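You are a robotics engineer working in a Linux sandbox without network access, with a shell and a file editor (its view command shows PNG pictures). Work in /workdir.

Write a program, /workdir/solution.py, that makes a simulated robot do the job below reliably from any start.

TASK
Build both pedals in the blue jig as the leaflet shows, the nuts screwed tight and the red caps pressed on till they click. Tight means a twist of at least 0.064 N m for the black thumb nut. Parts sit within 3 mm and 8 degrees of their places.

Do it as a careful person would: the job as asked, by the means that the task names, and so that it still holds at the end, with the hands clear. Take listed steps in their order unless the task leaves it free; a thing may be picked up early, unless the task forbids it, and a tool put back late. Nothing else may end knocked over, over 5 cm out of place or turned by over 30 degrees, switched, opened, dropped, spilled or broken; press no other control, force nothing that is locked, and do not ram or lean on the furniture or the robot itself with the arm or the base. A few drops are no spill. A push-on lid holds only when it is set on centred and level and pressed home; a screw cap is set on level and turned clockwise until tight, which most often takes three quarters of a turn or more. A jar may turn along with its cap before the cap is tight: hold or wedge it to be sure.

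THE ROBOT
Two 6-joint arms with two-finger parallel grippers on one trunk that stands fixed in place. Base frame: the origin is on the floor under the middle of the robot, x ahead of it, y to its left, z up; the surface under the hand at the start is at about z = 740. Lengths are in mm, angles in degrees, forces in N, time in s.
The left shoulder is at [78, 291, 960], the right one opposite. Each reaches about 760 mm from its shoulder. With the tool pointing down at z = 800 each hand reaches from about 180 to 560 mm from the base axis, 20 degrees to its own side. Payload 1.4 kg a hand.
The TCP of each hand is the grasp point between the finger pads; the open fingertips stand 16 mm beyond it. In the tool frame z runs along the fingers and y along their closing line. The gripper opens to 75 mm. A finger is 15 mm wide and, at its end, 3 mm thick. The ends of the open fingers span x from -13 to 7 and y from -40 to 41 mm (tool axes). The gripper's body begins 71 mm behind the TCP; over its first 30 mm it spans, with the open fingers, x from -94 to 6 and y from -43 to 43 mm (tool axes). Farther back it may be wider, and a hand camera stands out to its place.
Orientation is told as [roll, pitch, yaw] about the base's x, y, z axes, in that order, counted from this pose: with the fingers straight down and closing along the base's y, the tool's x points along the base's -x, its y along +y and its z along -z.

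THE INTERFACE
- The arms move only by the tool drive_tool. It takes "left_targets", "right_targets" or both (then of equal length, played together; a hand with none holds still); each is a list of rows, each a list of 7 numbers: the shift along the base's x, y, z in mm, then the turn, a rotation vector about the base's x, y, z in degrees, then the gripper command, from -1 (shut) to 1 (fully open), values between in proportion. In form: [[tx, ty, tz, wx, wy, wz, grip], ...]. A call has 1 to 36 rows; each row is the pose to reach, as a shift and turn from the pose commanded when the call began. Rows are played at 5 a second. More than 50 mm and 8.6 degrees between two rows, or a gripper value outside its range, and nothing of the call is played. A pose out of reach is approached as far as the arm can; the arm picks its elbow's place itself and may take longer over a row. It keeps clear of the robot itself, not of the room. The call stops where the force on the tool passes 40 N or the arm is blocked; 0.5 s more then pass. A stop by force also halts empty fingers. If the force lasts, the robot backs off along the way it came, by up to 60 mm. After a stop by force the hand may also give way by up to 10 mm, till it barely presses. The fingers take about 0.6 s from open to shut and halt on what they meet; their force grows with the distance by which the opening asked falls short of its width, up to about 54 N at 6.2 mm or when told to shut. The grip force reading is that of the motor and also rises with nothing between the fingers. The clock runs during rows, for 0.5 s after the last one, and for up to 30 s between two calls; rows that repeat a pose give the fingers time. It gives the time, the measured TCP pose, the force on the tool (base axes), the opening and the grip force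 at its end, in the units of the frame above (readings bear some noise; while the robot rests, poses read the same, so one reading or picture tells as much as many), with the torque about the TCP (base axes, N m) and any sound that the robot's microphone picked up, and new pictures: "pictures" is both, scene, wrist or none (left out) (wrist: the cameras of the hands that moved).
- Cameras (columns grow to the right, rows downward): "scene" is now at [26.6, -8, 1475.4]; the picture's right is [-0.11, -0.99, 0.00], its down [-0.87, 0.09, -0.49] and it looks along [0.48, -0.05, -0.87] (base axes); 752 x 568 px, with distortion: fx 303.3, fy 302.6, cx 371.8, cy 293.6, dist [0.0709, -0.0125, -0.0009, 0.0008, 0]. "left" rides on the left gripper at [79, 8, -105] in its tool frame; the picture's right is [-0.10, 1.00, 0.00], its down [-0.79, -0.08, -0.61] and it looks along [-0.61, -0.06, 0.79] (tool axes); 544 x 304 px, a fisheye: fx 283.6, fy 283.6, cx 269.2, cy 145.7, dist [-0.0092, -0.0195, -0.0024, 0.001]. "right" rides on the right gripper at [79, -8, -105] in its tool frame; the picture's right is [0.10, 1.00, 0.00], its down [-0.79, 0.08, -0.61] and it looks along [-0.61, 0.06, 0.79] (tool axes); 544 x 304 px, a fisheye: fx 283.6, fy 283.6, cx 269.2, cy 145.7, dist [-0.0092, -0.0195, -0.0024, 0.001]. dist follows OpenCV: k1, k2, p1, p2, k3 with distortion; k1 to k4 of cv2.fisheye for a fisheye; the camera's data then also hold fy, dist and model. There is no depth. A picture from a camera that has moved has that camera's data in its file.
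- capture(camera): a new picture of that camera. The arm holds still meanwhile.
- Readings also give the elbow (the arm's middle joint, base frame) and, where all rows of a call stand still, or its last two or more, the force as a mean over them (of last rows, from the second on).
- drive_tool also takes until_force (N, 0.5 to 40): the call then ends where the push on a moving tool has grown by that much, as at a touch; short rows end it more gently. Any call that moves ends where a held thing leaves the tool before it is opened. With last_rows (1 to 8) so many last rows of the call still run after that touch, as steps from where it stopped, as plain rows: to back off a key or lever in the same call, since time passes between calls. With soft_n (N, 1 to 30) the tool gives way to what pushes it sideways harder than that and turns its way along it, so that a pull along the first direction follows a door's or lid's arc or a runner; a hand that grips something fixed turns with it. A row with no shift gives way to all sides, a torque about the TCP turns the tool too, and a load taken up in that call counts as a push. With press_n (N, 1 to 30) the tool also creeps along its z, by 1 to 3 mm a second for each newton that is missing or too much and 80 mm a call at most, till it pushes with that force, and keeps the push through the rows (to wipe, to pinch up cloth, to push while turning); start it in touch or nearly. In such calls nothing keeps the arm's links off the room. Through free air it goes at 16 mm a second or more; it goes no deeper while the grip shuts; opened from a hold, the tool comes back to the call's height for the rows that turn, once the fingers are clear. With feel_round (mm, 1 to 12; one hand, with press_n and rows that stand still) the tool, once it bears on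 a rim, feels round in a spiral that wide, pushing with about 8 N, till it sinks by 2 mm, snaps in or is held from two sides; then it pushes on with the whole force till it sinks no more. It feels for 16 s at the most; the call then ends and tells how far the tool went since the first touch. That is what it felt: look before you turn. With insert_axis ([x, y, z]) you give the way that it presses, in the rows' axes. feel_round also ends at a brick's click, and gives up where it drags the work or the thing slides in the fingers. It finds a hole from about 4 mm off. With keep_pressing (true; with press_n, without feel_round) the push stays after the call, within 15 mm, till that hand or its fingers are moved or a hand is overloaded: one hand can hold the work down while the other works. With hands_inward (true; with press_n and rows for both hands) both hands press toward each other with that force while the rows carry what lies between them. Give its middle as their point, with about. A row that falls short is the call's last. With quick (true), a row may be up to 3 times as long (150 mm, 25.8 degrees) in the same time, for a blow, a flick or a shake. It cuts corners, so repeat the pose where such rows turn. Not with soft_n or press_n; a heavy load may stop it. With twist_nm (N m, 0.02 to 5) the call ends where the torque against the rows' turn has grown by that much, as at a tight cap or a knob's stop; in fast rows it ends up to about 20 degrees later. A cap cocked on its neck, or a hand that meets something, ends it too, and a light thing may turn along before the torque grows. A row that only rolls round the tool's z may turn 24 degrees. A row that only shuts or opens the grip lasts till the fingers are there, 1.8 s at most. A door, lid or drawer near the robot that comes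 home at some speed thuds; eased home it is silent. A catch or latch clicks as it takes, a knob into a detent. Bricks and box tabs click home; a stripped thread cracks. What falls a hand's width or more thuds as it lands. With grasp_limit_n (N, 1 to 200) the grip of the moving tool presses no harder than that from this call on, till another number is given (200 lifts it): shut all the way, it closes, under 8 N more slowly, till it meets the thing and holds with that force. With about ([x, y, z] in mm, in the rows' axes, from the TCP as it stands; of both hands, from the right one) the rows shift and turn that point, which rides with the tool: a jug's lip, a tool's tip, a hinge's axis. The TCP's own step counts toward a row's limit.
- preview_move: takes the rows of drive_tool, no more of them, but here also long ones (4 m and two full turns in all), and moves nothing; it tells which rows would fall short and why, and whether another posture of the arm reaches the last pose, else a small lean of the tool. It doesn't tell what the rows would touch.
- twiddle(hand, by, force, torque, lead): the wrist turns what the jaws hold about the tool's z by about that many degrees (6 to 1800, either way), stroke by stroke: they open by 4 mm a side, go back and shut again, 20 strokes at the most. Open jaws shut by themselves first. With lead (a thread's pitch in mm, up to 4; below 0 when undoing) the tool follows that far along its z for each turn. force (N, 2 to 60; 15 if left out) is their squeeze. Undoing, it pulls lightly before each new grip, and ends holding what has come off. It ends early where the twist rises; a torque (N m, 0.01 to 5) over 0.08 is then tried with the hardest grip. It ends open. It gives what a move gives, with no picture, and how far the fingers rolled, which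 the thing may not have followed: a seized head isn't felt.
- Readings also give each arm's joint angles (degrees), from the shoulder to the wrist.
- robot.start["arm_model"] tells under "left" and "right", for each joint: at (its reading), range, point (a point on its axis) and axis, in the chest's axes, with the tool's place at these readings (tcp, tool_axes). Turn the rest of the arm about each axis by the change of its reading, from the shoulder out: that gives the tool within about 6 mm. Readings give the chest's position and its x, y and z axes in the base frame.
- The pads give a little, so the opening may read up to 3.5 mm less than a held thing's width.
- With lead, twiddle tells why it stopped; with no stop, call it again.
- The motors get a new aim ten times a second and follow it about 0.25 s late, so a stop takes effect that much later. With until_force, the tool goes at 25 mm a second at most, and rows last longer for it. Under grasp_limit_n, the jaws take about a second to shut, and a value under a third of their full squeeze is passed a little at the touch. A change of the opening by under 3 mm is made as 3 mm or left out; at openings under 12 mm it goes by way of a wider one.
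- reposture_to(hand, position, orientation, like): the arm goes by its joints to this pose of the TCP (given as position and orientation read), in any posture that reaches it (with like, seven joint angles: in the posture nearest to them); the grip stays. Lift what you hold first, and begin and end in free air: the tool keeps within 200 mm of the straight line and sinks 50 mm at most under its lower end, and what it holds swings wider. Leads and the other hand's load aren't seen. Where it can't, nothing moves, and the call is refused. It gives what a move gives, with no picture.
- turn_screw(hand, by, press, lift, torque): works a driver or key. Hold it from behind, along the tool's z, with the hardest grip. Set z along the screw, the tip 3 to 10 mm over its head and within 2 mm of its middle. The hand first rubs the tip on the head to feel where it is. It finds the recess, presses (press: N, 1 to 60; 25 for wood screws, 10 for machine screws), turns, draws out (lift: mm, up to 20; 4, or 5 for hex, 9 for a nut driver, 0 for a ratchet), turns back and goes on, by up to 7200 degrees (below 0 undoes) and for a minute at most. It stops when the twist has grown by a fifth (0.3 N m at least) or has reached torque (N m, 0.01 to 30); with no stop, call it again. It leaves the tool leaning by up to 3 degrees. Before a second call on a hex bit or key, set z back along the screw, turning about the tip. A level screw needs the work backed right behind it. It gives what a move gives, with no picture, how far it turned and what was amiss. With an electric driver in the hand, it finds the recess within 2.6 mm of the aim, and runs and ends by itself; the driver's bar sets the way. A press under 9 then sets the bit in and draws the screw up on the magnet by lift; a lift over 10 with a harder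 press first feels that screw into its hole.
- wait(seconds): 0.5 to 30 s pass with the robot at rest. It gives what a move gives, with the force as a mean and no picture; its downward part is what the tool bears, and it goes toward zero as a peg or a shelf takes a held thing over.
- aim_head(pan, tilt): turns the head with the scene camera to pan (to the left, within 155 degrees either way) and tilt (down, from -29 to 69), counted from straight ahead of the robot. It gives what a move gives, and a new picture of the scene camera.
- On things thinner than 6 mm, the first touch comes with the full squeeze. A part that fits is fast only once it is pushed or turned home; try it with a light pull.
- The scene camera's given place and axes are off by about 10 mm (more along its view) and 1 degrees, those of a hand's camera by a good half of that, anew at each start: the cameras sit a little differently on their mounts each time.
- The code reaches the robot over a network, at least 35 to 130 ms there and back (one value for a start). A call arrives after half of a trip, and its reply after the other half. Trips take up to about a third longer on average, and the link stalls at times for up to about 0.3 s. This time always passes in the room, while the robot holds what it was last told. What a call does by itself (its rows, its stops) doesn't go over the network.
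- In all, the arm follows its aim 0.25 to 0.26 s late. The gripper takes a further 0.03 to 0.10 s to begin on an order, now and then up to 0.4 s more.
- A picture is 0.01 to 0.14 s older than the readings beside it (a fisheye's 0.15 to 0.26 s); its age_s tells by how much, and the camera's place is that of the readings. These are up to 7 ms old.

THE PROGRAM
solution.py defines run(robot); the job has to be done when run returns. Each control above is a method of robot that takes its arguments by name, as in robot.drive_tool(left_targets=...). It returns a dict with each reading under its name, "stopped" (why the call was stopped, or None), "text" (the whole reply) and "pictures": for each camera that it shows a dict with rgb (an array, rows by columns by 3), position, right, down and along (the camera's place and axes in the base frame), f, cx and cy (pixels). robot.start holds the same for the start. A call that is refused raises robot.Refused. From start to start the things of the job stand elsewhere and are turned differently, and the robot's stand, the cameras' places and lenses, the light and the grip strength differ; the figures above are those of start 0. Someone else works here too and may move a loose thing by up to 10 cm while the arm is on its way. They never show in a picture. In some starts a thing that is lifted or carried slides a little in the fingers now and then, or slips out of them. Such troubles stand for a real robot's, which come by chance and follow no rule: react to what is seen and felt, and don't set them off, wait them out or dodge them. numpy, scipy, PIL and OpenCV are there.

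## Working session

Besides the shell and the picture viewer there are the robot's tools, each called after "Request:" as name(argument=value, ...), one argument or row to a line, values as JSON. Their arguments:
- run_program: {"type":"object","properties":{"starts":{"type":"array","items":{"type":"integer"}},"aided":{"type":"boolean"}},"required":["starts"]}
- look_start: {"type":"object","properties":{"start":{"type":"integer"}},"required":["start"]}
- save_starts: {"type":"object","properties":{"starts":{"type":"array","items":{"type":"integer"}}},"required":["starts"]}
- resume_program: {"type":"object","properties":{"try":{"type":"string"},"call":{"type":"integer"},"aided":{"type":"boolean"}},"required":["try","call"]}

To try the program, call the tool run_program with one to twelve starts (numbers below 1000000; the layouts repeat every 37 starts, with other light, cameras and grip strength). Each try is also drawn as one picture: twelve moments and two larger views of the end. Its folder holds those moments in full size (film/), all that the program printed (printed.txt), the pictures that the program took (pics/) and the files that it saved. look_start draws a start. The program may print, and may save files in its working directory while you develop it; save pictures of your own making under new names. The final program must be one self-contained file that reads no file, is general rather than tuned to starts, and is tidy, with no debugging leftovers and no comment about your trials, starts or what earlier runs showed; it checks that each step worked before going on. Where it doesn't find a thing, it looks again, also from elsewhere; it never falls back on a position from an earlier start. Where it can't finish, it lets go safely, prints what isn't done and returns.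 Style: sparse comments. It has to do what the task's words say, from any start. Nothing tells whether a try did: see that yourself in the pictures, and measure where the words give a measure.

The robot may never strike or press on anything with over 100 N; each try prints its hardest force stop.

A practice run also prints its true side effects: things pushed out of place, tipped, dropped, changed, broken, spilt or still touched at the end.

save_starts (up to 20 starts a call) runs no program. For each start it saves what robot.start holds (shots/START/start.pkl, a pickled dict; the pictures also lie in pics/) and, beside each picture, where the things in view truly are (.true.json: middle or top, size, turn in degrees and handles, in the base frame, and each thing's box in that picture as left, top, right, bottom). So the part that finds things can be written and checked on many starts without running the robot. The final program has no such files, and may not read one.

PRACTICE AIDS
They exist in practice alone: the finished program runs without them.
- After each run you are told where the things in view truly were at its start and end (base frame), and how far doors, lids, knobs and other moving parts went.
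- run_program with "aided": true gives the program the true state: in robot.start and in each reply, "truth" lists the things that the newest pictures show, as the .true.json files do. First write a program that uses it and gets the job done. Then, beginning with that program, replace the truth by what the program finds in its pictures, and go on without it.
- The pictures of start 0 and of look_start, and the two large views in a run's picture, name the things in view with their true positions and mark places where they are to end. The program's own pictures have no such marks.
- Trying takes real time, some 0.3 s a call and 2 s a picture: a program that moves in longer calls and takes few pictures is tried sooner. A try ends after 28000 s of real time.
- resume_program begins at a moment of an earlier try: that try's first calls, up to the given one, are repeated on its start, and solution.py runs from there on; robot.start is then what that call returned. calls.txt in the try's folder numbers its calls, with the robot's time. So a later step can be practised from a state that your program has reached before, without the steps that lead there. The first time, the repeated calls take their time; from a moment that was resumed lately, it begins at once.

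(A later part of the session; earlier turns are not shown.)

```bash
cd /workdir && cat src/g_find.py src/h_work.py
```

```text
ON_END, ON_BACK, ON_SIDE, INVERTED = np.eye(3), turn(Y, 90), turn(X, 90), turn(X, 180)
RESTS = {'body': (ON_END, ON_BACK, ON_SIDE, INVERTED), 'cap': (ON_END, ON_BACK, INVERTED), 'spindle': (ON_END, turn(Y, 93)),
         'reflector': (ON_END, ON_BACK, ON_SIDE), **{kind: (ON_END, ON_BACK) for kind in RINGS}}
SIGHTS = [(0, 0, 100), (0, 0, 150), (-70, 0, 110), (-90, 0, 170), (-30, 100, 110), (-30, -100, 110)]  # in the tool's frame
LOOKS = {'spindle': (MIRROR, STEEL), 'seal': (GREEN,), 'large bearing': (STEEL, DARK), 'body': (ALLOY,),
         'small bearing': (STEEL, ROSE), 'bush': (BRASS,), 'nut': (BLACK,), 'cap': (RED,), 'reflector': (AMBER,)}


def unlikeness(colour, stuffs):
    """Squared distance of tints from the shades that these stuffs take on."""
    misses = []
    for stuff in stuffs:
        lit, shaded = tint(COLOURS[stuff])
        hue = 0.055 + 0.09 * np.linalg.norm(lit[1:]) ** 1.5
        tolerance = np.array([0.4, hue, 1.2 * hue])
        offset, way = (colour - shaded) / tolerance, (lit - shaded) / tolerance
        share = np.clip(offset @ way / (way @ way + 1e-6), -0.2, 1.2)
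        misses.append(((offset - share[..., None] * way) ** 2).sum(-1))
    return np.min(misses, 0)


def within(points, margin=0.0):
    return ((points[..., :2] > AREA[0] - margin) & (points[..., :2] < AREA[1] + margin)).all(-1)


def floor_at(point):
    if abs(point[0] - JIG_X) < 32 and abs(point[1]) < 125:
        return JIG_TOP
    return 0.0 if BOARD_X[0] < point[0] < BOARD_X[1] and BOARD_Y[0] < point[1] < BOARD_Y[1] else -THICKNESS


def evidence(view, known, kind):
    """For each pixel: does it show a thing of this kind (1) or not (-1)? Where something known may hide one, 0."""
    uv = np.stack(np.meshgrid(*(np.arange(0.5, n, 2) for n in view.size)), -1)
    ground = view.at_height(uv, -THICKNESS)
    near = view.inside(uv) & within(ground, 110) & (ground[..., 0] > AREA[0, 0] + 3)
    stuff = np.full(near.shape, FINGER)
    stuff[near] = trace(view, known + view.riders, view.rays(uv[near]))[2]
    twins = unlikeness(tint(COLOURS), LOOKS[kind]).min(1) < 10
    twins[[OTHER, WOOD, MAT]], twins[FINGER] = False, True
    hidden, doubtful = (cv2.resize(cv2.dilate(mask.astype(np.uint8), np.ones((grow, grow))), view.rgb.shape[1::-1]) > 0
                        for mask, grow in ((~np.isin(stuff, (OTHER, WOOD, MAT, BLUE)), 1), (twins[stuff], 3)))
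    colour = tint(cv2.GaussianBlur(view.image, (0, 0), 0.6)) - view.cast
    votes = np.tanh((np.minimum(unlikeness(colour, (WOOD, MAT)), 14) - unlikeness(colour, LOOKS[kind])) / 5)
    return np.where(doubtful, 0, np.where(hidden, np.maximum(votes, 0), votes)).astype(np.float32)


class Silhouette:
    """A kind of part as convex pieces, to be matched with the evidence of some views."""

    def __init__(self, kind, views, votes):
        pieces, a = [], np.radians(np.arange(0, 360, 30))
        for solid in SHAPES[kind]:
            if isinstance(solid, Block):
                pieces.append(solid.corners)
            else:
                pieces += [np.vstack([np.c_[r * np.cos(a), r * np.sin(a), z + 0 * a] for r, z in solid.profile[k:k + 2]])
                           for k in np.flatnonzero(solid.z1 > solid.z0)]
        self.points, self.cuts = np.vstack(pieces), np.cumsum([len(piece) for piece in pieces])[:-1]
        self.middle = (self.points.min(0) + self.points.max(0)) / 2
        self.radius = np.linalg.norm(self.points - self.middle, axis=1).max()
        self.kind, self.views, self.votes = kind, views, votes

    def resting(self, place, R, floor):
        offsets = (self.points - self.middle) @ R.T
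        return Pose(np.r_[place[:2], floor - offsets[:, 2].min()] - R @ self.middle, R)

    def draw(self, view, pose):
        """A patch that adds up the evidence inside the outline, less that just around it; and its corner in the picture."""
        uv = view.project(pose @ self.points)
        corner = np.floor(uv.min(0)).astype(int) - 5
        mask = np.zeros(np.minimum(np.ceil(uv.max(0)).astype(int) - corner + 6, 500)[::-1], np.uint8)
        for piece in np.split(np.round((uv - corner) * 16).astype(np.int32), self.cuts):
            cv2.fillConvexPoly(mask, cv2.convexHull(piece), 1, 8, 4)
        return mask, corner

    def scale(self, view, pose):
        return (np.linalg.norm(pose @ self.middle - view.camera.p) / view.f[0] / self.radius) ** 2 * (1 if view.fisheye else 0.4)

    def score(self, pose):
        total = 0.0
        for view, votes in zip(self.views, self.votes):
            mask, corner = self.draw(view, pose)
            total += float((patch(votes, corner, mask.shape[::-1]) * mask).sum()) * self.scale(view, pose)
        return total

    def merit(self, known, thing):
        """How well the thing's edges, outline and shading agree with the views."""
        inside, outside, area, misses = 0.0, 0.0, 1.0, [np.zeros(1)]
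        for view, votes in zip(self.views, self.votes):
            mask, corner = self.draw(view, thing.pose)
            seen = patch(votes, corner, mask.shape[::-1])
            inside += (seen * mask).sum()
            outside += (np.maximum(seen, 0) * (cv2.dilate(mask, np.ones((9, 9))) - cv2.dilate(mask, np.ones((3, 3))))).sum()
            area += (np.abs(seen) * mask).sum()
            uv = np.argwhere(cv2.erode(mask, np.ones((3, 3))))[::3, ::-1] + corner
            uv = uv[view.inside(uv)]
            _, colour, _, owner = trace(view, [thing] + known + view.riders, view.rays(uv))
            miss = (tint(sample(view.image, uv)) - tint(colour))[owner == 0, 0]
            misses += [miss - np.median(miss)] if len(miss) else []
        thing.parts = thing.found, (inside - outside) / area, np.minimum(np.concatenate(misses) ** 2, 1).mean() #DEV
        return thing.found + 0.6 * (inside - outside) / area - 2 * np.minimum(np.concatenate(misses) ** 2, 1).mean()

    def guesses(self, place, reach):
        """For each way of resting, the best place nearby; best first."""
        steps = np.linspace(-reach, reach, 31)
        shifts = np.stack(np.meshgrid(steps, steps, [0.0]), -1).reshape(-1, 3)
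        floors = {floor_at(place + self.radius * d) for d in (X, -X, Y, -Y)}
        found = []
        for rest, floor in itertools.product(RESTS[self.kind], floors):
            upright = abs(rest[2, 2]) > 0.9
            for yaw in range(0, SYMMETRY.get(self.kind, 1) if upright else 360, 6 if self.kind == 'spindle' else 12):
                pose, total = self.resting(place, turn(Z, yaw) @ rest, floor), 0.0
                for view, votes in zip(self.views, self.votes):
                    mask, corner = self.draw(view, pose)
                    moves = view.project(pose @ self.middle + shifts) - view.project(pose @ self.middle)
                    wide = int(min(np.abs(moves).max(), 150)) + 2
                    sums = cv2.matchTemplate(patch(votes, corner - wide, np.add(mask.shape[::-1], 2 * wide)), mask.astype(np.float32), cv2.TM_CCORR)
                    total = total + sample(sums, moves + wide)[:, 0] * self.scale(view, pose)
                found.append((total.max(), pose.shifted(shifts[total.argmax()])))
        return sorted(found, key=lambda guess: -guess[0])

    def climb(self, pose):
        rng, score = np.random.default_rng(0), self.score(pose)
        for size in np.geomspace(1, 0.15, 260):
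            step = rng.standard_normal(6) * (rng.random(6) < 0.5) * size * (2.5, 2.5, 2.5, 0.1, 0.1, 0.1)
            other = pose.turned(rot(step[3:]), pose @ self.middle).shifted(step[:3])
            better = self.score(other)
            if better > score:
                pose, score = other, better
        return score, pose


def patch(image, corner, size):
    out = np.zeros(size[::-1], np.float32)
    low, high = np.maximum(corner, 0), np.minimum(np.add(corner, size), image.shape[::-1])
    if (high > low).all():
        out[low[1] - corner[1]:high[1] - corner[1], low[0] - corner[0]:high[0] - corner[0]] = image[low[1]:high[1], low[0]:high[0]]
    return out


def sightings(view, votes, kind):
    """Places where a view shows something of about the right colour and size; likeliest first."""
    shape = Silhouette(kind, [], [])
    height = min(shape.middle[2], 25) - 6
    ground = np.stack(np.meshgrid(*(np.arange(a - 80, b + 80, 2.0) for a, b in AREA.T), [height], indexing='ij'), -1)[:, :, 0]
    uv = view.project(ground)
    flat = np.maximum(sample(votes, uv)[..., 0], 0) * view.inside(uv)
    size = min(shape.radius, 40) / 2
    peaks = cv2.GaussianBlur(flat, (0, 0), 0.6 * size) - 1.3 * cv2.GaussianBlur(flat, (0, 0), 1.6 * size)
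    tops = np.argwhere((peaks == cv2.dilate(peaks, np.ones((2 * int(size) + 3,) * 2))) & (peaks > 0.03) & within(ground))
    return sorted(((float(peaks[i, j]), ground[i, j]) for i, j in tops), key=lambda top: -top[0])


def find_board(cell, picture):
    """The board's pose in the base frame, from the blue jig and then all edges; None where it does not show."""
    given = camera_pose(picture)
    view = View(picture, given)
    blue = cv2.morphologyEx((tint(view.image)[..., 1:] < (-0.25, -0.15)).all(2).astype(np.uint8), cv2.MORPH_CLOSE, np.ones((5, 5)))
    count, labels, stats, _ = cv2.connectedComponentsWithStats(blue)
    for k in 1 + np.argsort(-stats[1:, cv2.CC_STAT_AREA])[:4]:
        points = view.at_height(np.argwhere(labels == k)[:, ::-1], TABLE_HEIGHT + THICKNESS + JIG_TOP - 4)[:, :2]
        middle, sides, yaw = cv2.minAreaRect(points.astype(np.float32))
        if 170 < max(sides) < 300 and min(sides) < 130:
            base = Pose((*middle, TABLE_HEIGHT + THICKNESS), turn(Z, wrap(yaw + 90 * (sides[0] > sides[1]), 180))) @ Pose(-X * JIG_X)
            seen = View(picture, base.inv() @ given, cov=hinged(base.local(given.p) * -1 + X * JIG_X, (12, 12, 15), (1.5, 1.5, 2.5)))
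            search(seen, [cell.board], seen)
            balance(seen, [cell.board])
            fit([seen], cell.scene(), [seen], reaches=(5, 3, 2, 2))
            if cell.board.found > 0.45:
                R = turn(Z, (given @ seen.pose.inv()).yaw)
                return Pose((*(given.p - R @ seen.pose.p)[:2], TABLE_HEIGHT + THICKNESS), R), seen
    return None, None


def overview(cell):
    """A view from the head, with both hands out of the way."""
    for hand in cell.hands:
        cell.park(hand)
    for pan, tilt in ((0, 58), (-15, 50), (15, 66)):
        base, view = find_board(cell, cell.robot.aim_head(pan=pan, tilt=tilt)['pictures']['scene'])
        if view:
            view.riders = [cell.shelf] + [hand.body() for hand in cell.hands]
            return base, view
    raise Trouble('the board with the jig is not to be seen')


def vantage(cell, point, taken=(), hands=None):
    """A hand and a pose from which its camera sees the point and much of the board, and not as the views taken did."""
    R = np.array([attitude(heading, tilt) for heading in range(-120, 121, 15) for tilt in range(-20, 41, 10)])
    marks, options = np.array([solid.centre for solid in cell.board.solids if solid.radius < 100]), []
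    for hand, sight in itertools.product(hands or cell.hands, SIGHTS):
        p = point - R @ sight
        eye = p + R @ hand.mount.p
        local = (marks - eye[:, None]) @ (R @ hand.mount.R)
        shown = ((np.abs(local[..., :2]) < local[..., 2:] * (1.1, 0.45)).all(2) * 250 / np.linalg.norm(local, axis=2)).sum(1)
        cost = hand.reach(p, R)[1] + awkwardness(R) / 2 + 5 / (1 + shown / 3)
        cost += np.linalg.norm(eye - point, axis=1) / 60 + np.linalg.norm(p - hand.pose.p, axis=1) / 300 + hand.parked
        for view in taken:
            cost += 8 * np.exp(7 * (unit(eye - point) @ unit(view.camera.p - point) - 1))
        options += [(cost[k], hand, Pose(p[k], R[k])) for k in np.flatnonzero(np.isfinite(cost))]
    room, solid, best = Room(cell.obstacles()), Room(cell.scene()).points - point, (np.inf, None, None)
    for cost, hand, pose in sorted(options, key=lambda option: option[0]):
        if cost < best[0] and room.clearance(pose, hand.shape(FULL_GAP)) > 8:
            way = unit(pose @ hand.mount.p - point)
            hiding = (solid @ way > 15) & (np.linalg.norm(np.cross(solid, way), axis=1) < 14)
            best = min(best, (cost + min(hiding.sum() / 20, 4), hand, pose), key=lambda option: option[0])
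    if best[1] is None:
        raise Trouble('no hand can look at that place')
    return best[1:]


def glance(cell, point, taken=(), hands=None):
    hand, pose = vantage(cell, point, taken, hands)
    cell.travel(hand, pose, FULL_GAP)
    return cell.look(hand)


def candidates(known, kind, views, place):
    """Things of this kind, posed near the place, that could explain the views; each with its merit, the best first."""
    shape = Silhouette(kind, views, [evidence(view, known, kind) for view in views])
    poses, found = [], []
    for _, pose in shape.guesses(place, 30):
        if len(poses) < 7 and all(angle(pose.axis, other.axis) > 35 or kind in SYMMETRY and abs(pose.R[:, 1] @ other.R[:, 1]) < 0.8
                                  for other in poses):
            poses.append(pose)
    for pose in poses:
        pose = shape.climb(pose)[1]
        thing = Thing(kind, SHAPES[kind], pose, hinged(pose.R @ shape.middle, 2.5, 6))
        fit(views, known + [thing], [thing], only=[thing], reaches=(5, 4, 3, 2))
        found.append((shape.merit(known, thing), thing))
    return sorted(found, key=lambda pair: -pair[0])


def inspect(cell, part, place, views=()):
    """Looks at a place from several sides, and takes what lies there for the part if it fits."""
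    views, place = [view for view in views if view.fisheye and view.good], np.r_[place[:2], floor_at(place) + 10]
    taken, best = list(views), None
    while len(taken) < 4:
        taken.append(glance(cell, place, taken))
        views += taken[-1:] * taken[-1].good
        if len(views) < 2:
            continue
        (merit, best), *others = candidates(cell.scene(), part.kind, views, place)
        either_way = part.kind in RINGS or part.kind == 'reflector'
        turned = [(m, angle(other.pose.axis, best.pose.axis)) for m, other in others]
        lead = merit - max([m for m, a in turned if 25 < a < (155 if either_way else 181)], default=-9)
        say('  inspect', part.kind, f1(place), '->', f1(best.pose.p), f1(best.pose.axis), 'merit %.2f (%.2f %.2f %.2f) lead %.2f' % (merit, *best.parts, lead)) #DEV
        if merit < 0.05 or merit > 0.45 and lead > 0.1:
            break
        place = best.pose @ best.skin.mean(0)
    if best is None or merit < 0.3 or best.found < 0.3:
        return False
    pose = best.pose
    if pose.axis[2] > 0.997 and part.kind not in SYMMETRY:
        pose = Pose(pose.p)
    part.put(pose, hinged(pose.R @ best.skin.mean(0), 0.8, 1.5))
    part.trusted, part.traced, part.misses, part.rise = True, True, 0, 24
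    return True


def hunt(cell, part, view=None):
    """Finds a part: where it was last, then from the head, then all over the bench."""
    part.trusted, tried = False, []

    def views():
        if part.traced:
            last = part.pose @ part.skin.mean(0)
            yield glance(cell, np.r_[np.clip(last[:2], *AREA), floor_at(last) + 10]), [last]
        yield view or overview(cell)[1], []
        for x, y in itertools.product((60, 240, -60), (-90, 90, -280, 280)):
            with contextlib.suppress(Trouble):
                yield glance(cell, np.array([x, y, 0.0])), []

    for seen, places in views():
        sighted = sightings(seen, evidence(seen, cell.scene(), part.kind), part.kind)[:3]
        say('  hunt', part.kind, [('%.2f' % s, f1(p[:2])) for s, p in sighted]) #DEV
        for place in places + [place for _, place in sighted]:
            if all(np.linalg.norm((place - other)[:2]) > 22 for other in tried):
                tried.append(place)
                with contextlib.suppress(Trouble):
                    if inspect(cell, part, place, [seen]):
                        return
    raise Trouble('a %s is not to be found' % part.kind)


SQUEEZE = {'seal': 14, 'cap': 22}
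GRIP_FORCE = 30
HOPS = [(0, 0, 0), (0.7, 0, 0), (-0.7, 0, 0), (0, 0.6, 3), (0, -0.6, -3), (1.4, 0, 0), (-1.4, 0, 0), (0.7, 0.6, -5), (-0.7, -0.6, 5),
        (2.2, 0, 0), (-2.2, 0, 0)]  # away from the shoulder, across, turn
SPOTS = [(50, 0)] + [(x, s * y) for x, y in ((55, 70), (55, 125), (45, 190), (45, 250), (150, 168), (175, 265)) for s in (1, -1)]


def ground_axes(hand):
    """Level directions away from the shoulder and across."""
    away = unit((hand.pose.p - hand.cell.base.local(hand.arm.points[0])) * (1, 1, 0))
    return np.array([away, np.cross(Z, away)])


def follow(cell, view, part):
    """Where the held part no longer shows as expected, finds how it has slid in the fingers."""
    pose, rest, cov, shown, pads = part.pose, part.rest, part.cov, max(part.shown, 10), Z * 7
    best, slid = part.found + 0.13, None
    part.cov = hinged(pads - pose.p, (3, 0.3, 3), (1.5, 8, 3))
    for slide, degrees in itertools.product((0, 4, -4, 8), (0, 10, -10)):
        part.pose = pose.turned(turn(Y, degrees), pads).shifted(-view.pose.R[2] * slide)
        fit([view], cell.scene(), [part], only=[part], reaches=(8, 5, 3, 2))
        score = part.found * min(1, part.shown / shown)
        if score > max(best, 0.4):
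            best, slid = score, part.pose
    if slid: say('    SLID', f6(slid.minus(pose)), '%.2f' % best) #DEV
    part.pose, part.rest, part.cov = slid or pose, slid or rest, cov


def watch(cell, hand, *free, learn=True):
    """A look that also keeps track of what the hand holds."""
    view = cell.look(hand, *free, learn=learn)
    if hand.load is not None and hand.load.found < 0.75:
        follow(cell, view, hand.load)
    return view


def line_up(cell, hand, goal, free, tolerance, tries=4):
    """Looks and corrects till the tool stands at goal(). Only the way across is trimmed finely: the arm does not hold the others."""
    for k in range(tries):
        watch(cell, hand, *free)
        miss = hand.pose.minus(goal())
        away, across = ground_axes(hand) @ miss[:3]
        say('    miss %.1f %.1f %.1f' % (away, across, miss[2]), f1(np.degrees(miss[3:])), st(hand)) #DEV
        near = abs(across) < tolerance and abs(away) < tolerance + 1.2 and abs(miss[2]) < 2.6
        if near and np.degrees(np.linalg.norm(miss[3:5])) < 1.5 and abs(np.degrees(miss[5])) < 3 or k == tries - 1:
            break
        hand.drive([goal()], pace=1.2 if np.linalg.norm(miss[:3]) < 5 else 4, trim=0.25)


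def pick(cell, part, leg):
    hand, grip = leg.hand, leg.grip
    held = part.pose.inv() @ leg.source @ grip.pose
    say('pick', part.kind, f1(part.pose.p), show(leg), stamp(cell)) #DEV

    def goal():
        return (part.pose @ held).shifted(-Z * 0.7)

    cell.travel(hand, goal().shifted(leg.approach), grip.opening)
    cell.look(hand, part)
    if part.shown > 10 and part.found < 0.22:
        part.trusted = False
        raise Trouble('the %s is not where it was' % part.kind)
    hand.drive([goal().shifted(leg.approach * share) for share in (0.85, 0)], pace=7, dwell=2)
    line_up(cell, hand, goal, [part], 1.0, 3)
    if np.linalg.norm(hand.pose.p - goal().p) < 5:
        hand.drive([hand.pose], 0, dwell=6, loose=True, grasp_limit_n=SQUEEZE.get(part.kind, GRIP_FORCE))
        say('  shut', st(hand)) #DEV
    if not -3.5 < hand.gap - grip.width < 1.5:
        part.trusted = False
        hand.drive([], grip.opening, dwell=3)
        hand.drive([hand.pose.shifted(leg.approach)], pace=7)
        raise Trouble('the fingers did not get the %s' % part.kind)
    pose = hand.pose.inv() @ part.pose @ held @ grip.pose.inv()
    pose = pose.shifted(-Y * (pose @ grip.point)[1])
    part.put(pose, hinged(pose.R @ grip.point, (0.6, 0.3, 0.6), (1, 2, 1.5)), hand)
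    part.solids, part.waiting = SHADED.get(part.kind, part.solids), False
    hand.load, hand.width = part, hand.gap
    hand.drive([hand.pose.shifted(Z * part.rise)], pace=7, loose=True)
    watch(cell, hand, part)
    part.rest = part.pose


def tool_for(part, target, like):
    """The tool's pose that brings the held part to the target; a round part keeps the hand as near to `like` as it can."""
    if part.kind in SYMMETRY:
        return target @ part.pose.inv()
    R = swing(like.R @ part.pose.axis, target.axis) @ like.R
    return Pose(target.p - R @ part.pose.p, R)


def spots_for(part, room, rests, waiting=False):
    """Free places on the board. A part that is to wait there must not stand in front of the jig."""
    shape, points, stops = Silhouette(part.kind, [], []), room.points[room.points[:, 2] > 1], []
    for place, (cost, rest) in itertools.product(SPOTS, enumerate(rests)):
        ready = part.kind not in STRAYS or rest[2, 2] > 0.9 and (not waiting or part.kind == 'cap' or place[0] > 100)
        for yaw in range(0, SYMMETRY.get(part.kind, 1) if abs(rest[2, 2]) > 0.9 else 360, 30):
            pose = shape.resting(place, turn(Z, yaw) @ rest, 0)
            near = pose.local(points)
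            near = near[np.linalg.norm(near - shape.middle, axis=1) < shape.radius + 12]
            if not len(near) or min(solid.distance(near).min() for solid in part.solids) > 9:
                stops.append(Stop(pose, 10, range(7 if part.kind in RINGS else 1), cost, ready))
    return stops


def set_down(cell, part, leg):
    hand, like = leg.hand, leg.target @ leg.grip.pose
    say('set down', part.kind, f1(leg.target.p), f1(leg.target.axis), stamp(cell)) #DEV

    def tool(height):
        return tool_for(part, leg.target.shifted(Z * height), like)

    cell.travel(hand, tool(leg.drop + 18))
    line_up(cell, hand, lambda: tool(leg.drop + 12), [part], 2.5, 2)
    hand.drive([tool(leg.drop - 2.5)], pace=2.5, dwell=2, loose=True)
    say('  down', f6(where(part).minus(leg.target)), st(hand)) #DEV
    hand.release()
    part.trusted = False
    hand.drive([hand.pose.shifted(leg.retreat)], pace=7, loose=True)
    hunt(cell, part)
    part.waiting = leg.stop.ready and np.linalg.norm(part.pose.p - leg.target.p) < 15


def put_away(cell, hand):
    """Stands what the hand holds on a free spot."""
    part, tool = hand.load, hand.load.pose.inv()
    grip, room = Grip(tool @ (0.3, 0, 6), tool.R, hand.width + 1, 6, 0), Room(cell.obstacles())
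    for rests in (RESTS[part.kind][:1], RESTS[part.kind]):
        here = Stop(where(part), 0, room=Room([cell.trunk]))
        for leg in Router([hand], [grip], part, room, here, spots_for(part, room, rests)).legs():
            return set_down(cell, part, leg)
    raise Trouble('there is no place for the %s' % part.kind)


def route(cell, part, others, tried=(), later=None):
    """The carries that take a part to its seat. With the room as it will be `later`, the last one begins where the part can wait."""
    room, best = Room(others), []
    ready = part.waiting if later else part.kind not in STRAYS or part.pose.axis[2] > 0.9
    start, goal = Stop(part.pose, part.rise, ready=ready), part.seat.stop(later)
    for most, rests in enumerate([(), RESTS[part.kind][:1], RESTS[part.kind]], 1):
        if ready or rests:
            spots = spots_for(part, room, rests, bool(later))
            legs = Router(cell.hands, grips_of(part.kind), part, room, start, [goal], spots, tried).legs(most)
            best = min(best, legs, key=cost_of)
            if cost_of(best) < 8 * most:
                break
    return best


def cost_of(legs):
    return legs[0].cost if legs else np.inf


def touching(a, b):
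    return min(solid.distance(b.pose.local(a.pose @ a.skin)).min() for solid in b.solids) < 3


def blocker(cell, part, legs, busy):
    """A loose part that has to be moved before this one, if any."""
    seated = Thing(part.kind, part.solids, part.seat.home)

    def distance(other):
        return min(np.linalg.norm((other.pose.p - end.pose.p)[:2]) for end in (part, seated))

    near = sorted((p for p in cell.parts if p.kind in STRAYS and not p.done and p not in busy and distance(p) < 230), key=distance)
    for other in near:
        if touching(other, seated) or part.kind not in STRAYS and touching(other, part):
            return other
    if cost_of(legs) > 7 * len(legs):
        for other in near:
            if cost_of(route(cell, part, cell.obstacles(part, other))) < cost_of(legs) - 4:
                return other
    return near[0] if near and not legs else None


def bring(cell, part, tried=(), later=None, busy=()):
    """Clears the way and sets the part down as often as needed till one carry takes it to its seat; gives that carry."""
    busy = [*busy, part]
    for _ in range(6):
        legs = route(cell, part, cell.obstacles(part), tried, later)
        say('route', part.kind, ' > '.join(map(show, legs)), '%.1f' % cost_of(legs), 'to wait' * bool(later), stamp(cell)) #DEV
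        if later and len(legs) == 1:
            return legs[0]
        other = blocker(cell, part, legs, busy)
        if other:
            say('in the way', other.kind, f1(other.pose.p)) #DEV
            other.waiting = False
            bring(cell, other, later=Room(outlook(cell, other)), busy=busy)
        elif len(legs) == 1:
            return legs[0]
        elif legs:
            with noted(tried, legs[0]):
                pick(cell, part, legs[0])
                set_down(cell, part, legs[0])
        else:
            break
    raise Trouble('there is no way to carry the %s' % part.kind)


@contextlib.contextmanager
def noted(tried, leg):
    """Notes the hand and grip of a carry that fails, so that the next plan prefers others."""
    try:
        yield
    except Trouble:
        if isinstance(tried, list):
            tried.append((leg.hand, leg.grip))
        raise


def outlook(cell, part):
    """The obstacles as they will stand when the part's turn comes."""
    step = list(STEPS).index
    built = [other for other in cell.parts if other is not part and step(other.kind) <= step(part.kind)]
    return cell.obstacles(part, *built) + [Thing(other.kind, other.solids, other.seat.home) for other in built]
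```

```bash
cd /workdir && cat src/i_steps.py src/z_run.py dev/hooks.py dev/lib.py
```

```text
STEPS = {  # the leaflet's order: height of the foot, heights to let go at, edges on the way down (height, how true the aim must be)
    'spindle': (4, [0], [(16, 0.5), (11, 0), (4.7, 0)]),
    'seal': (24, range(0, 50, 4), [(100, 0.8)]),
    'large bearing': (28, range(0, 50, 4), [(96, 0.8)]),
    'body': (28, [0], [(96, 0.8), (89, 0), (10, 0.5), (7, 0)]),
    'small bearing': (102, range(14), [(22, 0.35), (13, 0)]),
    'bush': (108, range(14), [(16, 0.35), (7, 0)]),
    'nut': (115.6, [3], [(8.4, 0.35)]),
    'cap': (104, [0], [(23, 0.8)]),
    'reflector': (42, range(0, 22, 2), [(52, 0.3)])}
TIGHT = 0.13  # N m, with a margin over what is asked


class Seat:
    """Where a part belongs. The pedal tells which of its parts are in place, by kind."""

    def __init__(self, kind, y, pedal):
        height, self.drops, self.edges = STEPS[kind]
        self.kind, self.home, self.pedal = kind, Pose((JIG_X, y, height)), pedal

    @property
    def guides(self):
        return [self.pedal[kind] for kind in ('body', 'spindle') if kind in self.pedal][:1]

    def lean(self):
        """How the pedal stands off its ideal place."""
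        return next((guide.pose @ guide.seat.home.inv() for guide in self.guides), Pose())

    def stop(self, room):
        return Stop(self.home, self.edges[0][0] + 5, self.drops, room=room)

    def offset(self, part):
        return (self.lean() @ self.home).local(where(part) @ part.skin.mean(0)) - part.skin.mean(0)

    def holds(self, part):
        x, y, z = self.offset(part)
        return part.trusted and part.hand is None and np.hypot(x, y) < 2 and z < (7 if self.kind == 'nut' else 1.8)

    def find(self, cell, part, view):
        """Looks for the part in this seat, or caught above it."""
        best, pose, last, top = 0.3, None, part.pose, self.edges[0][0]
        part.trusted = True
        for height in np.arange(5.5 if self.kind == 'nut' else 0, top + 3, 2.5):
            part.put((self.lean() @ self.home).shifted(Z * height), spread((0.4, 0.4, 1.5), 2))
            fit([view], cell.scene(), [part], only=[part], reaches=(4, 2, 2))
            score = part.found * min(1, part.shown / 8)
            if score > best and self.offset(part)[2] > -1.8:
                best, pose = score, part.pose
                if score > 0.45 and self.holds(part):
                    break
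        part.put(pose or last, spread(0.5, 1.5))
        part.trusted, part.misses, part.rise = pose is not None, 0, top + 8 - self.offset(part)[2]
        say('  in seat', part.kind, f1(self.offset(part)), '%.2f' % best, part.shown, part.trusted) #DEV
        return part.trusted

    def take(self, part):
        part.put(self.home, hinged(Z * (10 - self.home.p[2]), (0.25, 0.25, 0.1), (0.35, 0.35, 1)))
        part.done, self.pedal[self.kind] = True, part


def held_at(part, leg, height, hop=(0, 0, 0)):
    """The tool's pose that holds the part so high above its seat."""
    target = (part.seat.lean() @ leg.target).shifted(Z * height + np.array(hop[:2]) @ ground_axes(leg.hand))
    return tool_for(part, Pose(target.p, turn(Z, hop[2]) @ target.R), leg.target @ leg.grip.pose)


def lower(cell, part, leg, end):
    """Lowers the held part toward its seat; where it lands on an edge it is lifted and aimed anew."""
    hand, seat, hops = leg.hand, part.seat, iter(HOPS)
    cell.travel(hand, held_at(part, leg, seat.edges[0][0] + 16))
    for edge, tolerance in seat.edges:
        hop = (0, 0, 0)
        while True:
            if tolerance:
                if seat.offset(part)[2] > edge + 25:
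                    hand.drive([held_at(part, leg, edge + 12)], pace=8, dwell=0, loose=True)
                hand.drive([held_at(part, leg, edge + 5.5, hop)], pace=3)
                line_up(cell, hand, lambda: held_at(part, leg, edge + 5.5, hop), [part, *seat.guides], tolerance)
            hand.drive([held_at(part, leg, max(edge - 6, end - 1.5), hop)], pace=2, dwell=2, loose=True)
            height = seat.offset(part)[2]
            if height > edge - 3.5:
                view = watch(cell, hand, part, learn=False)
                height = seat.offset(part)[2] + view.pose.p[2] - hand.pose.p[2]
            say('  edge %.0f at %.1f' % (edge, height), f1(ground_axes(hand) @ seat.offset(part)), st(hand)) #DEV
            if height < edge - 1.2:
                break
            hop, tolerance = next(hops, None), 0.35
            hand.drive([hand.pose.shifted(Z * (9 if hop else seat.edges[0][0] + 12 - height))], pace=5, dwell=0, loose=True)
            if hop is None:
                raise Trouble('the %s does not go on' % part.kind)
    if edge - 6 > end - 1:
        hand.drive([held_at(part, leg, end - 1.5)], pace=8 if edge - end > 20 else 2, dwell=2, loose=True)
    say('  lowered', f1(seat.offset(part)), st(hand)) #DEV


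def press_on(cell, cap, leg):
    """Presses the held cap straight down, harder and harder, till it snaps."""
    hand = leg.hand
    line_up(cell, hand, lambda: held_at(cap, leg, 9), [cap, *cap.seat.guides], 0.5)
    rest, drift = held_at(cap, leg, 3), np.zeros(6)
    hand.drive([rest], pace=2, loose=True)
    hand.sounds = ''
    for force in range(5, 36, 3):
        snapped = 'snap' in hand.sounds or 'click' in hand.sounds
        hand.drive([hand.pressing(rest, force).moved(-drift)], pace=3, loose=True)
        drift += 0.7 * hand.pose.minus(rest) * (1, 1, 0, 1, 1, 0)
        say('  press', force, f6(hand.pose.minus(rest)), st(hand), hand.sounds) #DEV
        if snapped:
            break
    hand.drive([rest.shifted(-Z * 3)], pace=5, loose=True)


def widest_sweep(cell, nut, options):
    """Of these hands and grips, the one that turns the nut farthest in a stroke, and its headings, clockwise."""
    room, sweeps = Room(cell.obstacles(nut)), []
    headings = np.arange(176, -180, -4)
    for hand, grip in options:
        poses = [Pose(nut.seat.home.p, turn(Z, heading)) @ grip.pose for heading in headings]
        cost = hand.reach(np.array([pose.p for pose in poses]), np.array([pose.R for pose in poses]))[1]
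        clear = [c < 1.4 and room.clearance(pose, hand.shape(grip.opening)) > 2 for pose, c in zip(poses, cost)]
        for free, run in itertools.groupby(range(len(poses)), clear.__getitem__):
            run = headings[list(run)][:56]
            if free and len(run) > 4:
                sweeps.append((len(run) - 3 * awkwardness(poses[0].R[None])[0] - 2 * hand.parked, hand, grip, run[::2]))
    return max(sweeps, key=lambda sweep: sweep[0], default=(0, None, None, []))[1:]


def start_thread(cell, nut, leg):
    """Sets the held nut on the spindle and gives it its first turn."""
    headings = widest_sweep(cell, nut, [(leg.hand, leg.grip)])[2][1:]
    say('  first stroke', headings[:1], headings[-1:]) #DEV
    if len(headings):
        leg.target = Pose(leg.target.p, turn(Z, headings[0]))
    lower(cell, nut, leg, leg.drop)
    if len(headings):
        first, centre = held_at(nut, leg, 4), nut.seat.lean() @ nut.seat.home.p
        leg.hand.drive([first.turned(turn(Z, heading - headings[0]), centre) for heading in headings], twist_nm=0.1)


def tighten(cell, nut):
    """Turns the nut in strokes, the hand circling it, till the twist has twice stopped the hand with the nut down."""
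    seat, grips = nut.seat, [grip for grip in grips_of('nut') if not grip.cost]
    hand, grip, headings = widest_sweep(cell, nut, itertools.product(cell.hands, grips))
    if hand is None:
        raise Trouble('no hand can turn the nut')
    say('tighten', hand.side, hd(grip.pose.R), headings[0], headings[-1], stamp(cell)) #DEV
    height, firm = seat.offset(nut)[2], 0

    def circle(headings, sink=0.0):
        centre = seat.lean() @ seat.home.p + Z * (height - sink)
        return [Pose(centre, turn(Z, heading)) @ grip.pose for heading in headings]

    cell.travel(hand, circle(headings[:1], -24)[0], grip.opening)
    cell.look(hand, *seat.guides)
    hand.drive(circle(headings[:1]), pace=7)
    for _ in range(3200 // (headings[0] - headings[-1]) + 4):
        nut.put((seat.lean() @ seat.home).shifted(Z * height), spread((0.3, 0.3, 0.6), 1))
        cell.look(hand, nut, *seat.guides)
        height = max(seat.offset(nut)[2], -0.5)
        hand.drive(circle(headings[:1]), 0, dwell=4, grasp_limit_n=45 if firm else GRIP_FORCE)
        gripped = abs(hand.gap - grip.width) < 2.5
        reply = hand.drive(circle(headings[1:], 1.2 if height > 5 else 0.5), twist_nm=TIGHT if firm else 0.09) if gripped else {}
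        stopped = 'torque' in (reply.get('stopped') or '')
        passed = headings[headings > (hand.pose @ grip.pose.inv()).yaw - 4]
        say('  stroke h %.1f firm %d stopped %d after %d' % (height, firm, stopped, 8 * len(passed)), st(hand), f1(100 * np.array(reply.get(hand.side + '_moment', 0)))) #DEV
        hand.drive([], grip.opening, dwell=1)
        tight = gripped and height < 2 and (firm and stopped and len(passed) < 7 or firm > 3)
        if tight or not gripped:
            break
        firm = firm + 1 if stopped or height < 0.2 else 0
        height -= 8 * len(passed) / 360 * (not stopped)
        hand.drive(circle(passed[::-1]))
    hand.drive([hand.pose.shifted(Z * 24)], pace=8)
    if not tight:
        nut.trusted = False
        raise Trouble('the nut does not get tight')


def fit_in(cell, part, leg):
    hand, seat = leg.hand, part.seat
    if part.kind == 'nut':
        start_thread(cell, part, leg)
    elif part.kind == 'cap':
        lower(cell, part, leg, 10.5)
        press_on(cell, part, leg)
    else:
        lower(cell, part, leg, leg.drop)
    hand.release()
    part.put(seat.lean() @ seat.home, spread(0.5, 1.5))
    if part.kind == 'reflector':
        body = seat.pedal['body']
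        side = body.pose.local(seat.home.p)[1]
        body.solids = [solid for solid in body.solids if solid.seen or solid.centre[1] * side < 0]
    seat.find(cell, part, cell.look(hand))
    clear = max(leg.retreat[2], seat.edges[0][0] + 14 - leg.drop if part.kind in RINGS else 0)
    hand.drive([hand.pose.shifted(np.r_[leg.retreat[:2], clear])], pace=10, loose=True)


def relocate(cell, part):
    """Finds a part again; if it was last at its seat, there first."""
    seat, views = part.seat, []
    if np.hypot(*seat.offset(part)[:2]) < 30:
        part.trusted = False
        for height in (5, seat.edges[0][0], 5):
            views.append(glance(cell, seat.home.p + Z * height, views))
            if seat.find(cell, part, views[-1]):
                return
    hunt(cell, part)


def recover(cell):
    """Frees the hands, and finds again whatever is not where it was thought to be."""
    if cell.adrift:
        survey(cell)
    for hand in cell.hands:
        if hand.load is not None:
            put_away(cell, hand)
    for part in cell.parts:
        if not part.trusted or part.misses > 1:
            relocate(cell, part)


def survey(cell):
    """Finds the board, shows it to both hands, and gives the head's view of it."""
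    base, view = overview(cell)
    cell.settle(base)
    cell.adrift = False
    say('base', f1(base.p), '%.1f' % base.yaw) #DEV
    for hand, side in zip(cell.hands, (1, -1)):
        hand.P[19:25, 19:25] += np.diag(hand.SPREADS[19:25] ** 2) * (np.trace(hand.P[19:22, 19:22]) < 200)
        glance(cell, np.array([75, 60 * side, 0.0]), hands=[hand])
    return view


def allot(cell):
    """Gives each part a seat, the leftmost part of a kind the leftmost seat."""
    pedals = {y: {} for y in (-SOCKET_Y, SOCKET_Y)}
    for kind in STEPS:
        offsets = (-CHANNEL_Y, CHANNEL_Y) if kind == 'reflector' else (0,)
        parts = sorted((part for part in cell.parts if part.kind == kind), key=lambda part: (part.pose @ part.skin.mean(0))[1])
        for part, (y, offset) in zip(parts, itertools.product(pedals, offsets)):
            part.seat = Seat(kind, y + offset, pedals[y])


def fetch_early(cell, part):
    """Moves a part to where it can wait, if the growing pedals would make it hard to get at."""
    later = outlook(cell, part)
    cost = cost_of(route(cell, part, later))
    say('later', part.kind, f1(part.pose.p), '%.1f' % cost, stamp(cell)) #DEV
    if cost > 9 and (np.isinf(cost) or cost_of(route(cell, part, cell.obstacles(part), later=Room(later))) < cost - 2):
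        bring(cell, part, later=Room(later))


def install(cell, part, tried):
    if not part.seat.holds(part):
        leg = bring(cell, part, tried)
        with noted(tried, leg):
            pick(cell, part, leg)
            fit_in(cell, part, leg)
    if not part.trusted:
        relocate(cell, part)
    if not part.seat.holds(part):
        raise Trouble('the %s did not reach its seat' % part.kind)
    if part.kind == 'nut':
        tighten(cell, part)
    part.seat.take(part)


def persist(cell, step, *arguments, tries=6):
    for k in range(tries):
        try:
            recover(cell)
            return step(cell, *arguments)
        except (Trouble, cell.robot.Refused) as trouble:
            print('Trying again:' if k < tries - 1 else 'Giving up:', trouble)
            say('TROUBLE', trouble, stamp(cell)) #DEV
    raise Trouble('a step failed %d times' % tries)


def prepare(cell):
    for hand in cell.hands:
        hand.calibrate(cell.robot.start['pictures'][hand.side])
    view = survey(cell)
    for part in cell.parts:
        if not part.trusted:
            hunt(cell, part, view)
    allot(cell)
    checkpoint(cell) #DEV


def build(cell):
    for part in cell.parts:
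        if part.kind in STRAYS and not any(other.done for other in cell.parts):
            with contextlib.suppress(Trouble):
                persist(cell, fetch_early, part, tries=3)
    for k, kind in enumerate(STEPS):
        parts = [part for part in cell.parts if part.kind == kind and not part.done]
        for part in sorted(parts, key=lambda part: part.seat.home.p[1], reverse=k % 2 == 1):
            persist(cell, install, part, [])
            checkpoint(cell) #DEV


def withdraw(cell):
    """Sets down whatever is still held, and takes the hands out of the way."""
    for hand in cell.hands:
        with contextlib.suppress(Trouble, cell.robot.Refused):
            if hand.load is not None:
                put_away(cell, hand)
        with contextlib.suppress(Trouble, cell.robot.Refused):
            if hand.load is not None:
                hand.drive([hand.pose.shifted(-Z * (hand.pose.p[2] + THICKNESS))], pace=5, until_force=6)
                hand.release()
                hand.drive([hand.pose.shifted(Z * 60)], pace=8)
    for hand in cell.hands:
        with contextlib.suppress(Trouble, cell.robot.Refused):
            cell.park(hand)


def run(robot):
    robot = Counted(robot) #DEV
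    cell = Cell(robot)
    if STATE: cell = resume(robot._r) #DEV
    try:
        if not STATE: #DEV
            prepare(cell) #DEV
        build(cell)
    except (Trouble, robot.Refused) as trouble:
        print('Stopped:', trouble)
    withdraw(cell)
    missing = [part.kind for part in cell.parts if not part.done]
    print('Not fitted: ' + ', '.join(missing) if missing else 'Both pedals are built.')
    say('END', missing, stamp(cell)) #DEV
import pickle, time as _time
LOG=[]; _T0=_time.time()
def f1(v): return '['+' '.join('%.1f'%a for a in np.ravel(v))+']'
def f6(e): return f1(e[:3])+f1(np.degrees(e[3:]))
def say(*a):
    with open('log.txt','a') as f: print(*a,file=f)
def note(tag,hand,view,expected,found,free,poses):
    n=len(LOG); cell=hand.cell
    rec=dict(n=n,side=hand.side,png=cv2.imencode('.png',view.rgb)[1],lens=(view.f,view.c,view.dist,view.fisheye),pose=(view.pose.p,view.pose.R),expected=(expected.p,expected.R),mount=(view.mount.p,view.mount.R),cov=view.cov,gap=hand.gap,
        read=(hand.read.p,hand.read.R),q=hand.q,slack=hand.slack,base=(cell.base.p,cell.base.R),found=found,call=cell.robot.n,
        parts=[(t.kind,t.pose.p,t.pose.R,t.hand is not None,t.trusted,t in free,t.cov,poses[free.index(t)].p if t in free else None,poses[free.index(t)].R if t in free else None) for t in cell.parts if t.trusted],
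        stats=[(t.kind,t.done,t.shown,t.found) for t in cell.parts if t.trusted])
    LOG.append(n); pickle.dump(rec,open('look_%03d.pkl'%n,'wb'))
    say('  #%d c%d %s %d %.2f e%s'%(n,cell.robot.n,hand.side[0],len(view.miss),found,f6(view.pose.minus(expected))),*['| %s %d %.2f d%s'%(t.kind,t.shown,t.found,f6(t.pose.minus(p))) for t,p in zip(free,poses)])
class Counted:
    def __init__(s,robot,n=0,start=None): s._r=robot; s.time=0; s.n=n; s.start=start or robot.start; s.Refused=robot.Refused; s.spent={}
    def __getattr__(s,name):
        f=getattr(s._r,name)
        def call(**k):
            t0=_time.time(); s.n+=1; s.last=f(**k); s.time=s.last.get('time',s.time); s.spent[name]=s.spent.get(name,0)+_time.time()-t0
            with open('replies.pkl','ab') as o: pickle.dump((s.n,name,k,{a:b for a,b in s.last.items() if a not in('pictures',)}),o)
            for l in s.last.get('text','').split('\n'):
                if any(w in l for w in('heard','out of reach','leant','left the')): say('  TEXT c%d'%s.n,l[:200])
            return s.last
        return call
import io as _io, sys as _sys
class _P(pickle.Pickler):
    def persistent_id(s,o):
        if isinstance(o,Counted): return ('robot',)
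        if isinstance(o,type) and globals().get(o.__name__) is o: return ('class',o.__name__)
        if isinstance(o,list):
            for k,v in SHAPES.items():
                if o is v: return ('shape',k)
    def reducer_override(s,o):
        if isinstance(o,(Block,Turned)): o.outlines={}
        if isinstance(o,Hand): o.shapes={}
        return NotImplemented
def stamp(c): return '(c%d t%.0f r%.0f)'%(c.robot.n,c.robot.time,_time.time()-_T0)
def checkpoint(c,extra=None):
    n=c.robot.n
    with open('state_%03d.pkl'%n,'wb') as f: _P(f).dump((n,len(LOG),c,extra))
    say('== checkpoint',stamp(c),{k:round(v) for k,v in c.robot.spent.items()})
def resume(robot):
    import base64,zlib
    r=Counted(robot)
    class U(pickle.Unpickler):
        def persistent_load(s,p): return r if p[0]=='robot' else globals()[p[1]] if p[0]=='class' else SHAPES[p[1]]
    r.n,k,c,extra=U(_io.BytesIO(zlib.decompress(base64.b64decode(STATE)))).load()
    LOG.extend(range(k)); r.last=robot.start
    c.board=Thing('board',board_solids())
    return c
def hd(R): return '(%d,%d)'%(round(np.degrees(np.arctan2(-R[0,1],R[1,1]))),round(np.degrees(np.arctan2(-R[2,0],-R[2,2]))))
def show(l): return '%s%s%s g%s d%.0f to%s'%(l.hand.side[0],hd((l.source@l.grip.pose).R),hd((l.target@l.grip.pose).R),f1(l.grip.point[1:]),l.drop,f1(l.target.p[:2]))
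def st(hand,r=None): return 'gap %.1f F%s lag%s'%(hand.gap,f1(hand.force),f1(hand.lag))
import sys,pickle,glob,json,os,time
for _f in sorted(glob.glob('/workdir/src/[a-y]_*.py')): exec(compile(open(_f).read(),_f,'exec'))
from PIL import Image
np.set_printoptions(precision=2,suppress=True,linewidth=200)
class Fake:
    def __init__(s,n): s.start=pickle.load(open(f'/workdir/shots/{n}/start.pkl','rb'))
def draw(v,sc=2,crop=None,dots=True):
    im=cv2.resize(v.rgb,None,fx=sc,fy=sc,interpolation=cv2.INTER_CUBIC)
    if dots:
      for u,n,m,w in zip(v.edges.uv,v.edges.normal,v.miss,v.weight):
        c=(0,255,0) if w>.3 and abs(m)<1 else (255,0,255) if w>.3 else (255,0,0)
        cv2.circle(im,tuple(np.round(((u+.5)*sc-.5)*8).astype(int)),9,c,-1,cv2.LINE_AA,3)
    if v.fisheye: im=im[::-1,::-1]
    if crop: im=im[int(crop[1]*sc):int(crop[3]*sc),int(crop[0]*sc):int(crop[2]*sc)]
    return np.ascontiguousarray(im)
def sheet(ims,cols,f='/workdir/pics/a.png'):
    w=max(i.shape[1] for i in ims);h=max(i.shape[0] for i in ims)
    M=Image.new('RGB',(w*min(cols,len(ims)),h*((len(ims)+cols-1)//cols)))
    for k,i in enumerate(ims): M.paste(Image.fromarray(np.ascontiguousarray(i)),(k%cols*w,k//cols*h))
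    M.save(f)
def hd(R): return round(np.degrees(np.arctan2(-R[0,1],R[1,1]))),round(np.degrees(np.arctan2(-R[2,0],-R[2,2])))
def f1(v): return '['+' '.join('%.1f'%a for a in np.ravel(v))+']'
def f6(e): return f1(e[:3])+f1(np.degrees(e[3:]))
class FH:
    pass
def rundir(n): return sorted(glob.glob('/workdir/runs/%03d_*'%n))[0] if isinstance(n,int) else '/workdir/runs/'+n
def load(run,n):
    """-> view, things (board first), record"""
    r=pickle.load(open(rundir(run)+'/look_%03d.pkl'%n,'rb'))
    f,c,d,fe=r['lens']; h=FH(); h.pose=Pose(*r['pose'])
    rgb=r['rgb'] if 'rgb' in r else cv2.imdecode(r['png'],1)
    v=View(dict(rgb=rgb,f=f[0],fy=f[1],cx=c[0],cy=c[1],dist=d,model='fisheye' if fe else ''),h.pose,Pose(*r['mount']),r['cov'],h)
    fg=Thing('fingers',finger_solids(r['gap'])); fg.hand=h; fg.trusted=False; v.riders=[fg]
    T=[Thing('board',board_solids())]
    for k,p,R,inh,tr,free,cov,p0,R0 in r['parts']:
        t=Thing(k,SHAPES[k],Pose(p,R),cov); t.hand=h if inh else None; t.trusted=tr; t.free=free; t.before=Pose(p0,R0) if free else None; T.append(t)
    T[0].free=False
    return v,T,r
def zoom(v,pt,half=45,sc=5,dots=True):
    u=v.project(pt); x,y=(v.size-1-u) if v.fisheye else u
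    x=np.clip(x,half,v.size[0]-half); y=np.clip(y,half,v.size[1]-half)
    return draw(v,sc,(int(x-half),int(y-half),int(x+half),int(y+half)),dots)
def replies(run):
    out=[]
    with open(rundir(run)+'/replies.pkl','rb') as f:
        while 1:
            try: out.append(pickle.load(f))
            except EOFError: return out
def origin(n):
    lb=[t['centre'] for c in ('scene','left','right') for t in json.load(open(f'/workdir/shots/{n%37}/pics/000_{c}.true.json'))['things'] if t['name']=='large pedal bearing']
    O=np.mean(np.unique(lb,axis=0),0); O[2]=752; return O
def true_bodies(n):
    th={tuple(t['centre']):t for c in ('scene','left','right') for t in json.load(open(f'/workdir/shots/{n%37}/pics/000_{c}.true.json'))['things'] if t['name']=='pedal body'}
    return [(np.array(k)-origin(n),t['yaw'],t['tilt']) for k,t in th.items()]
```

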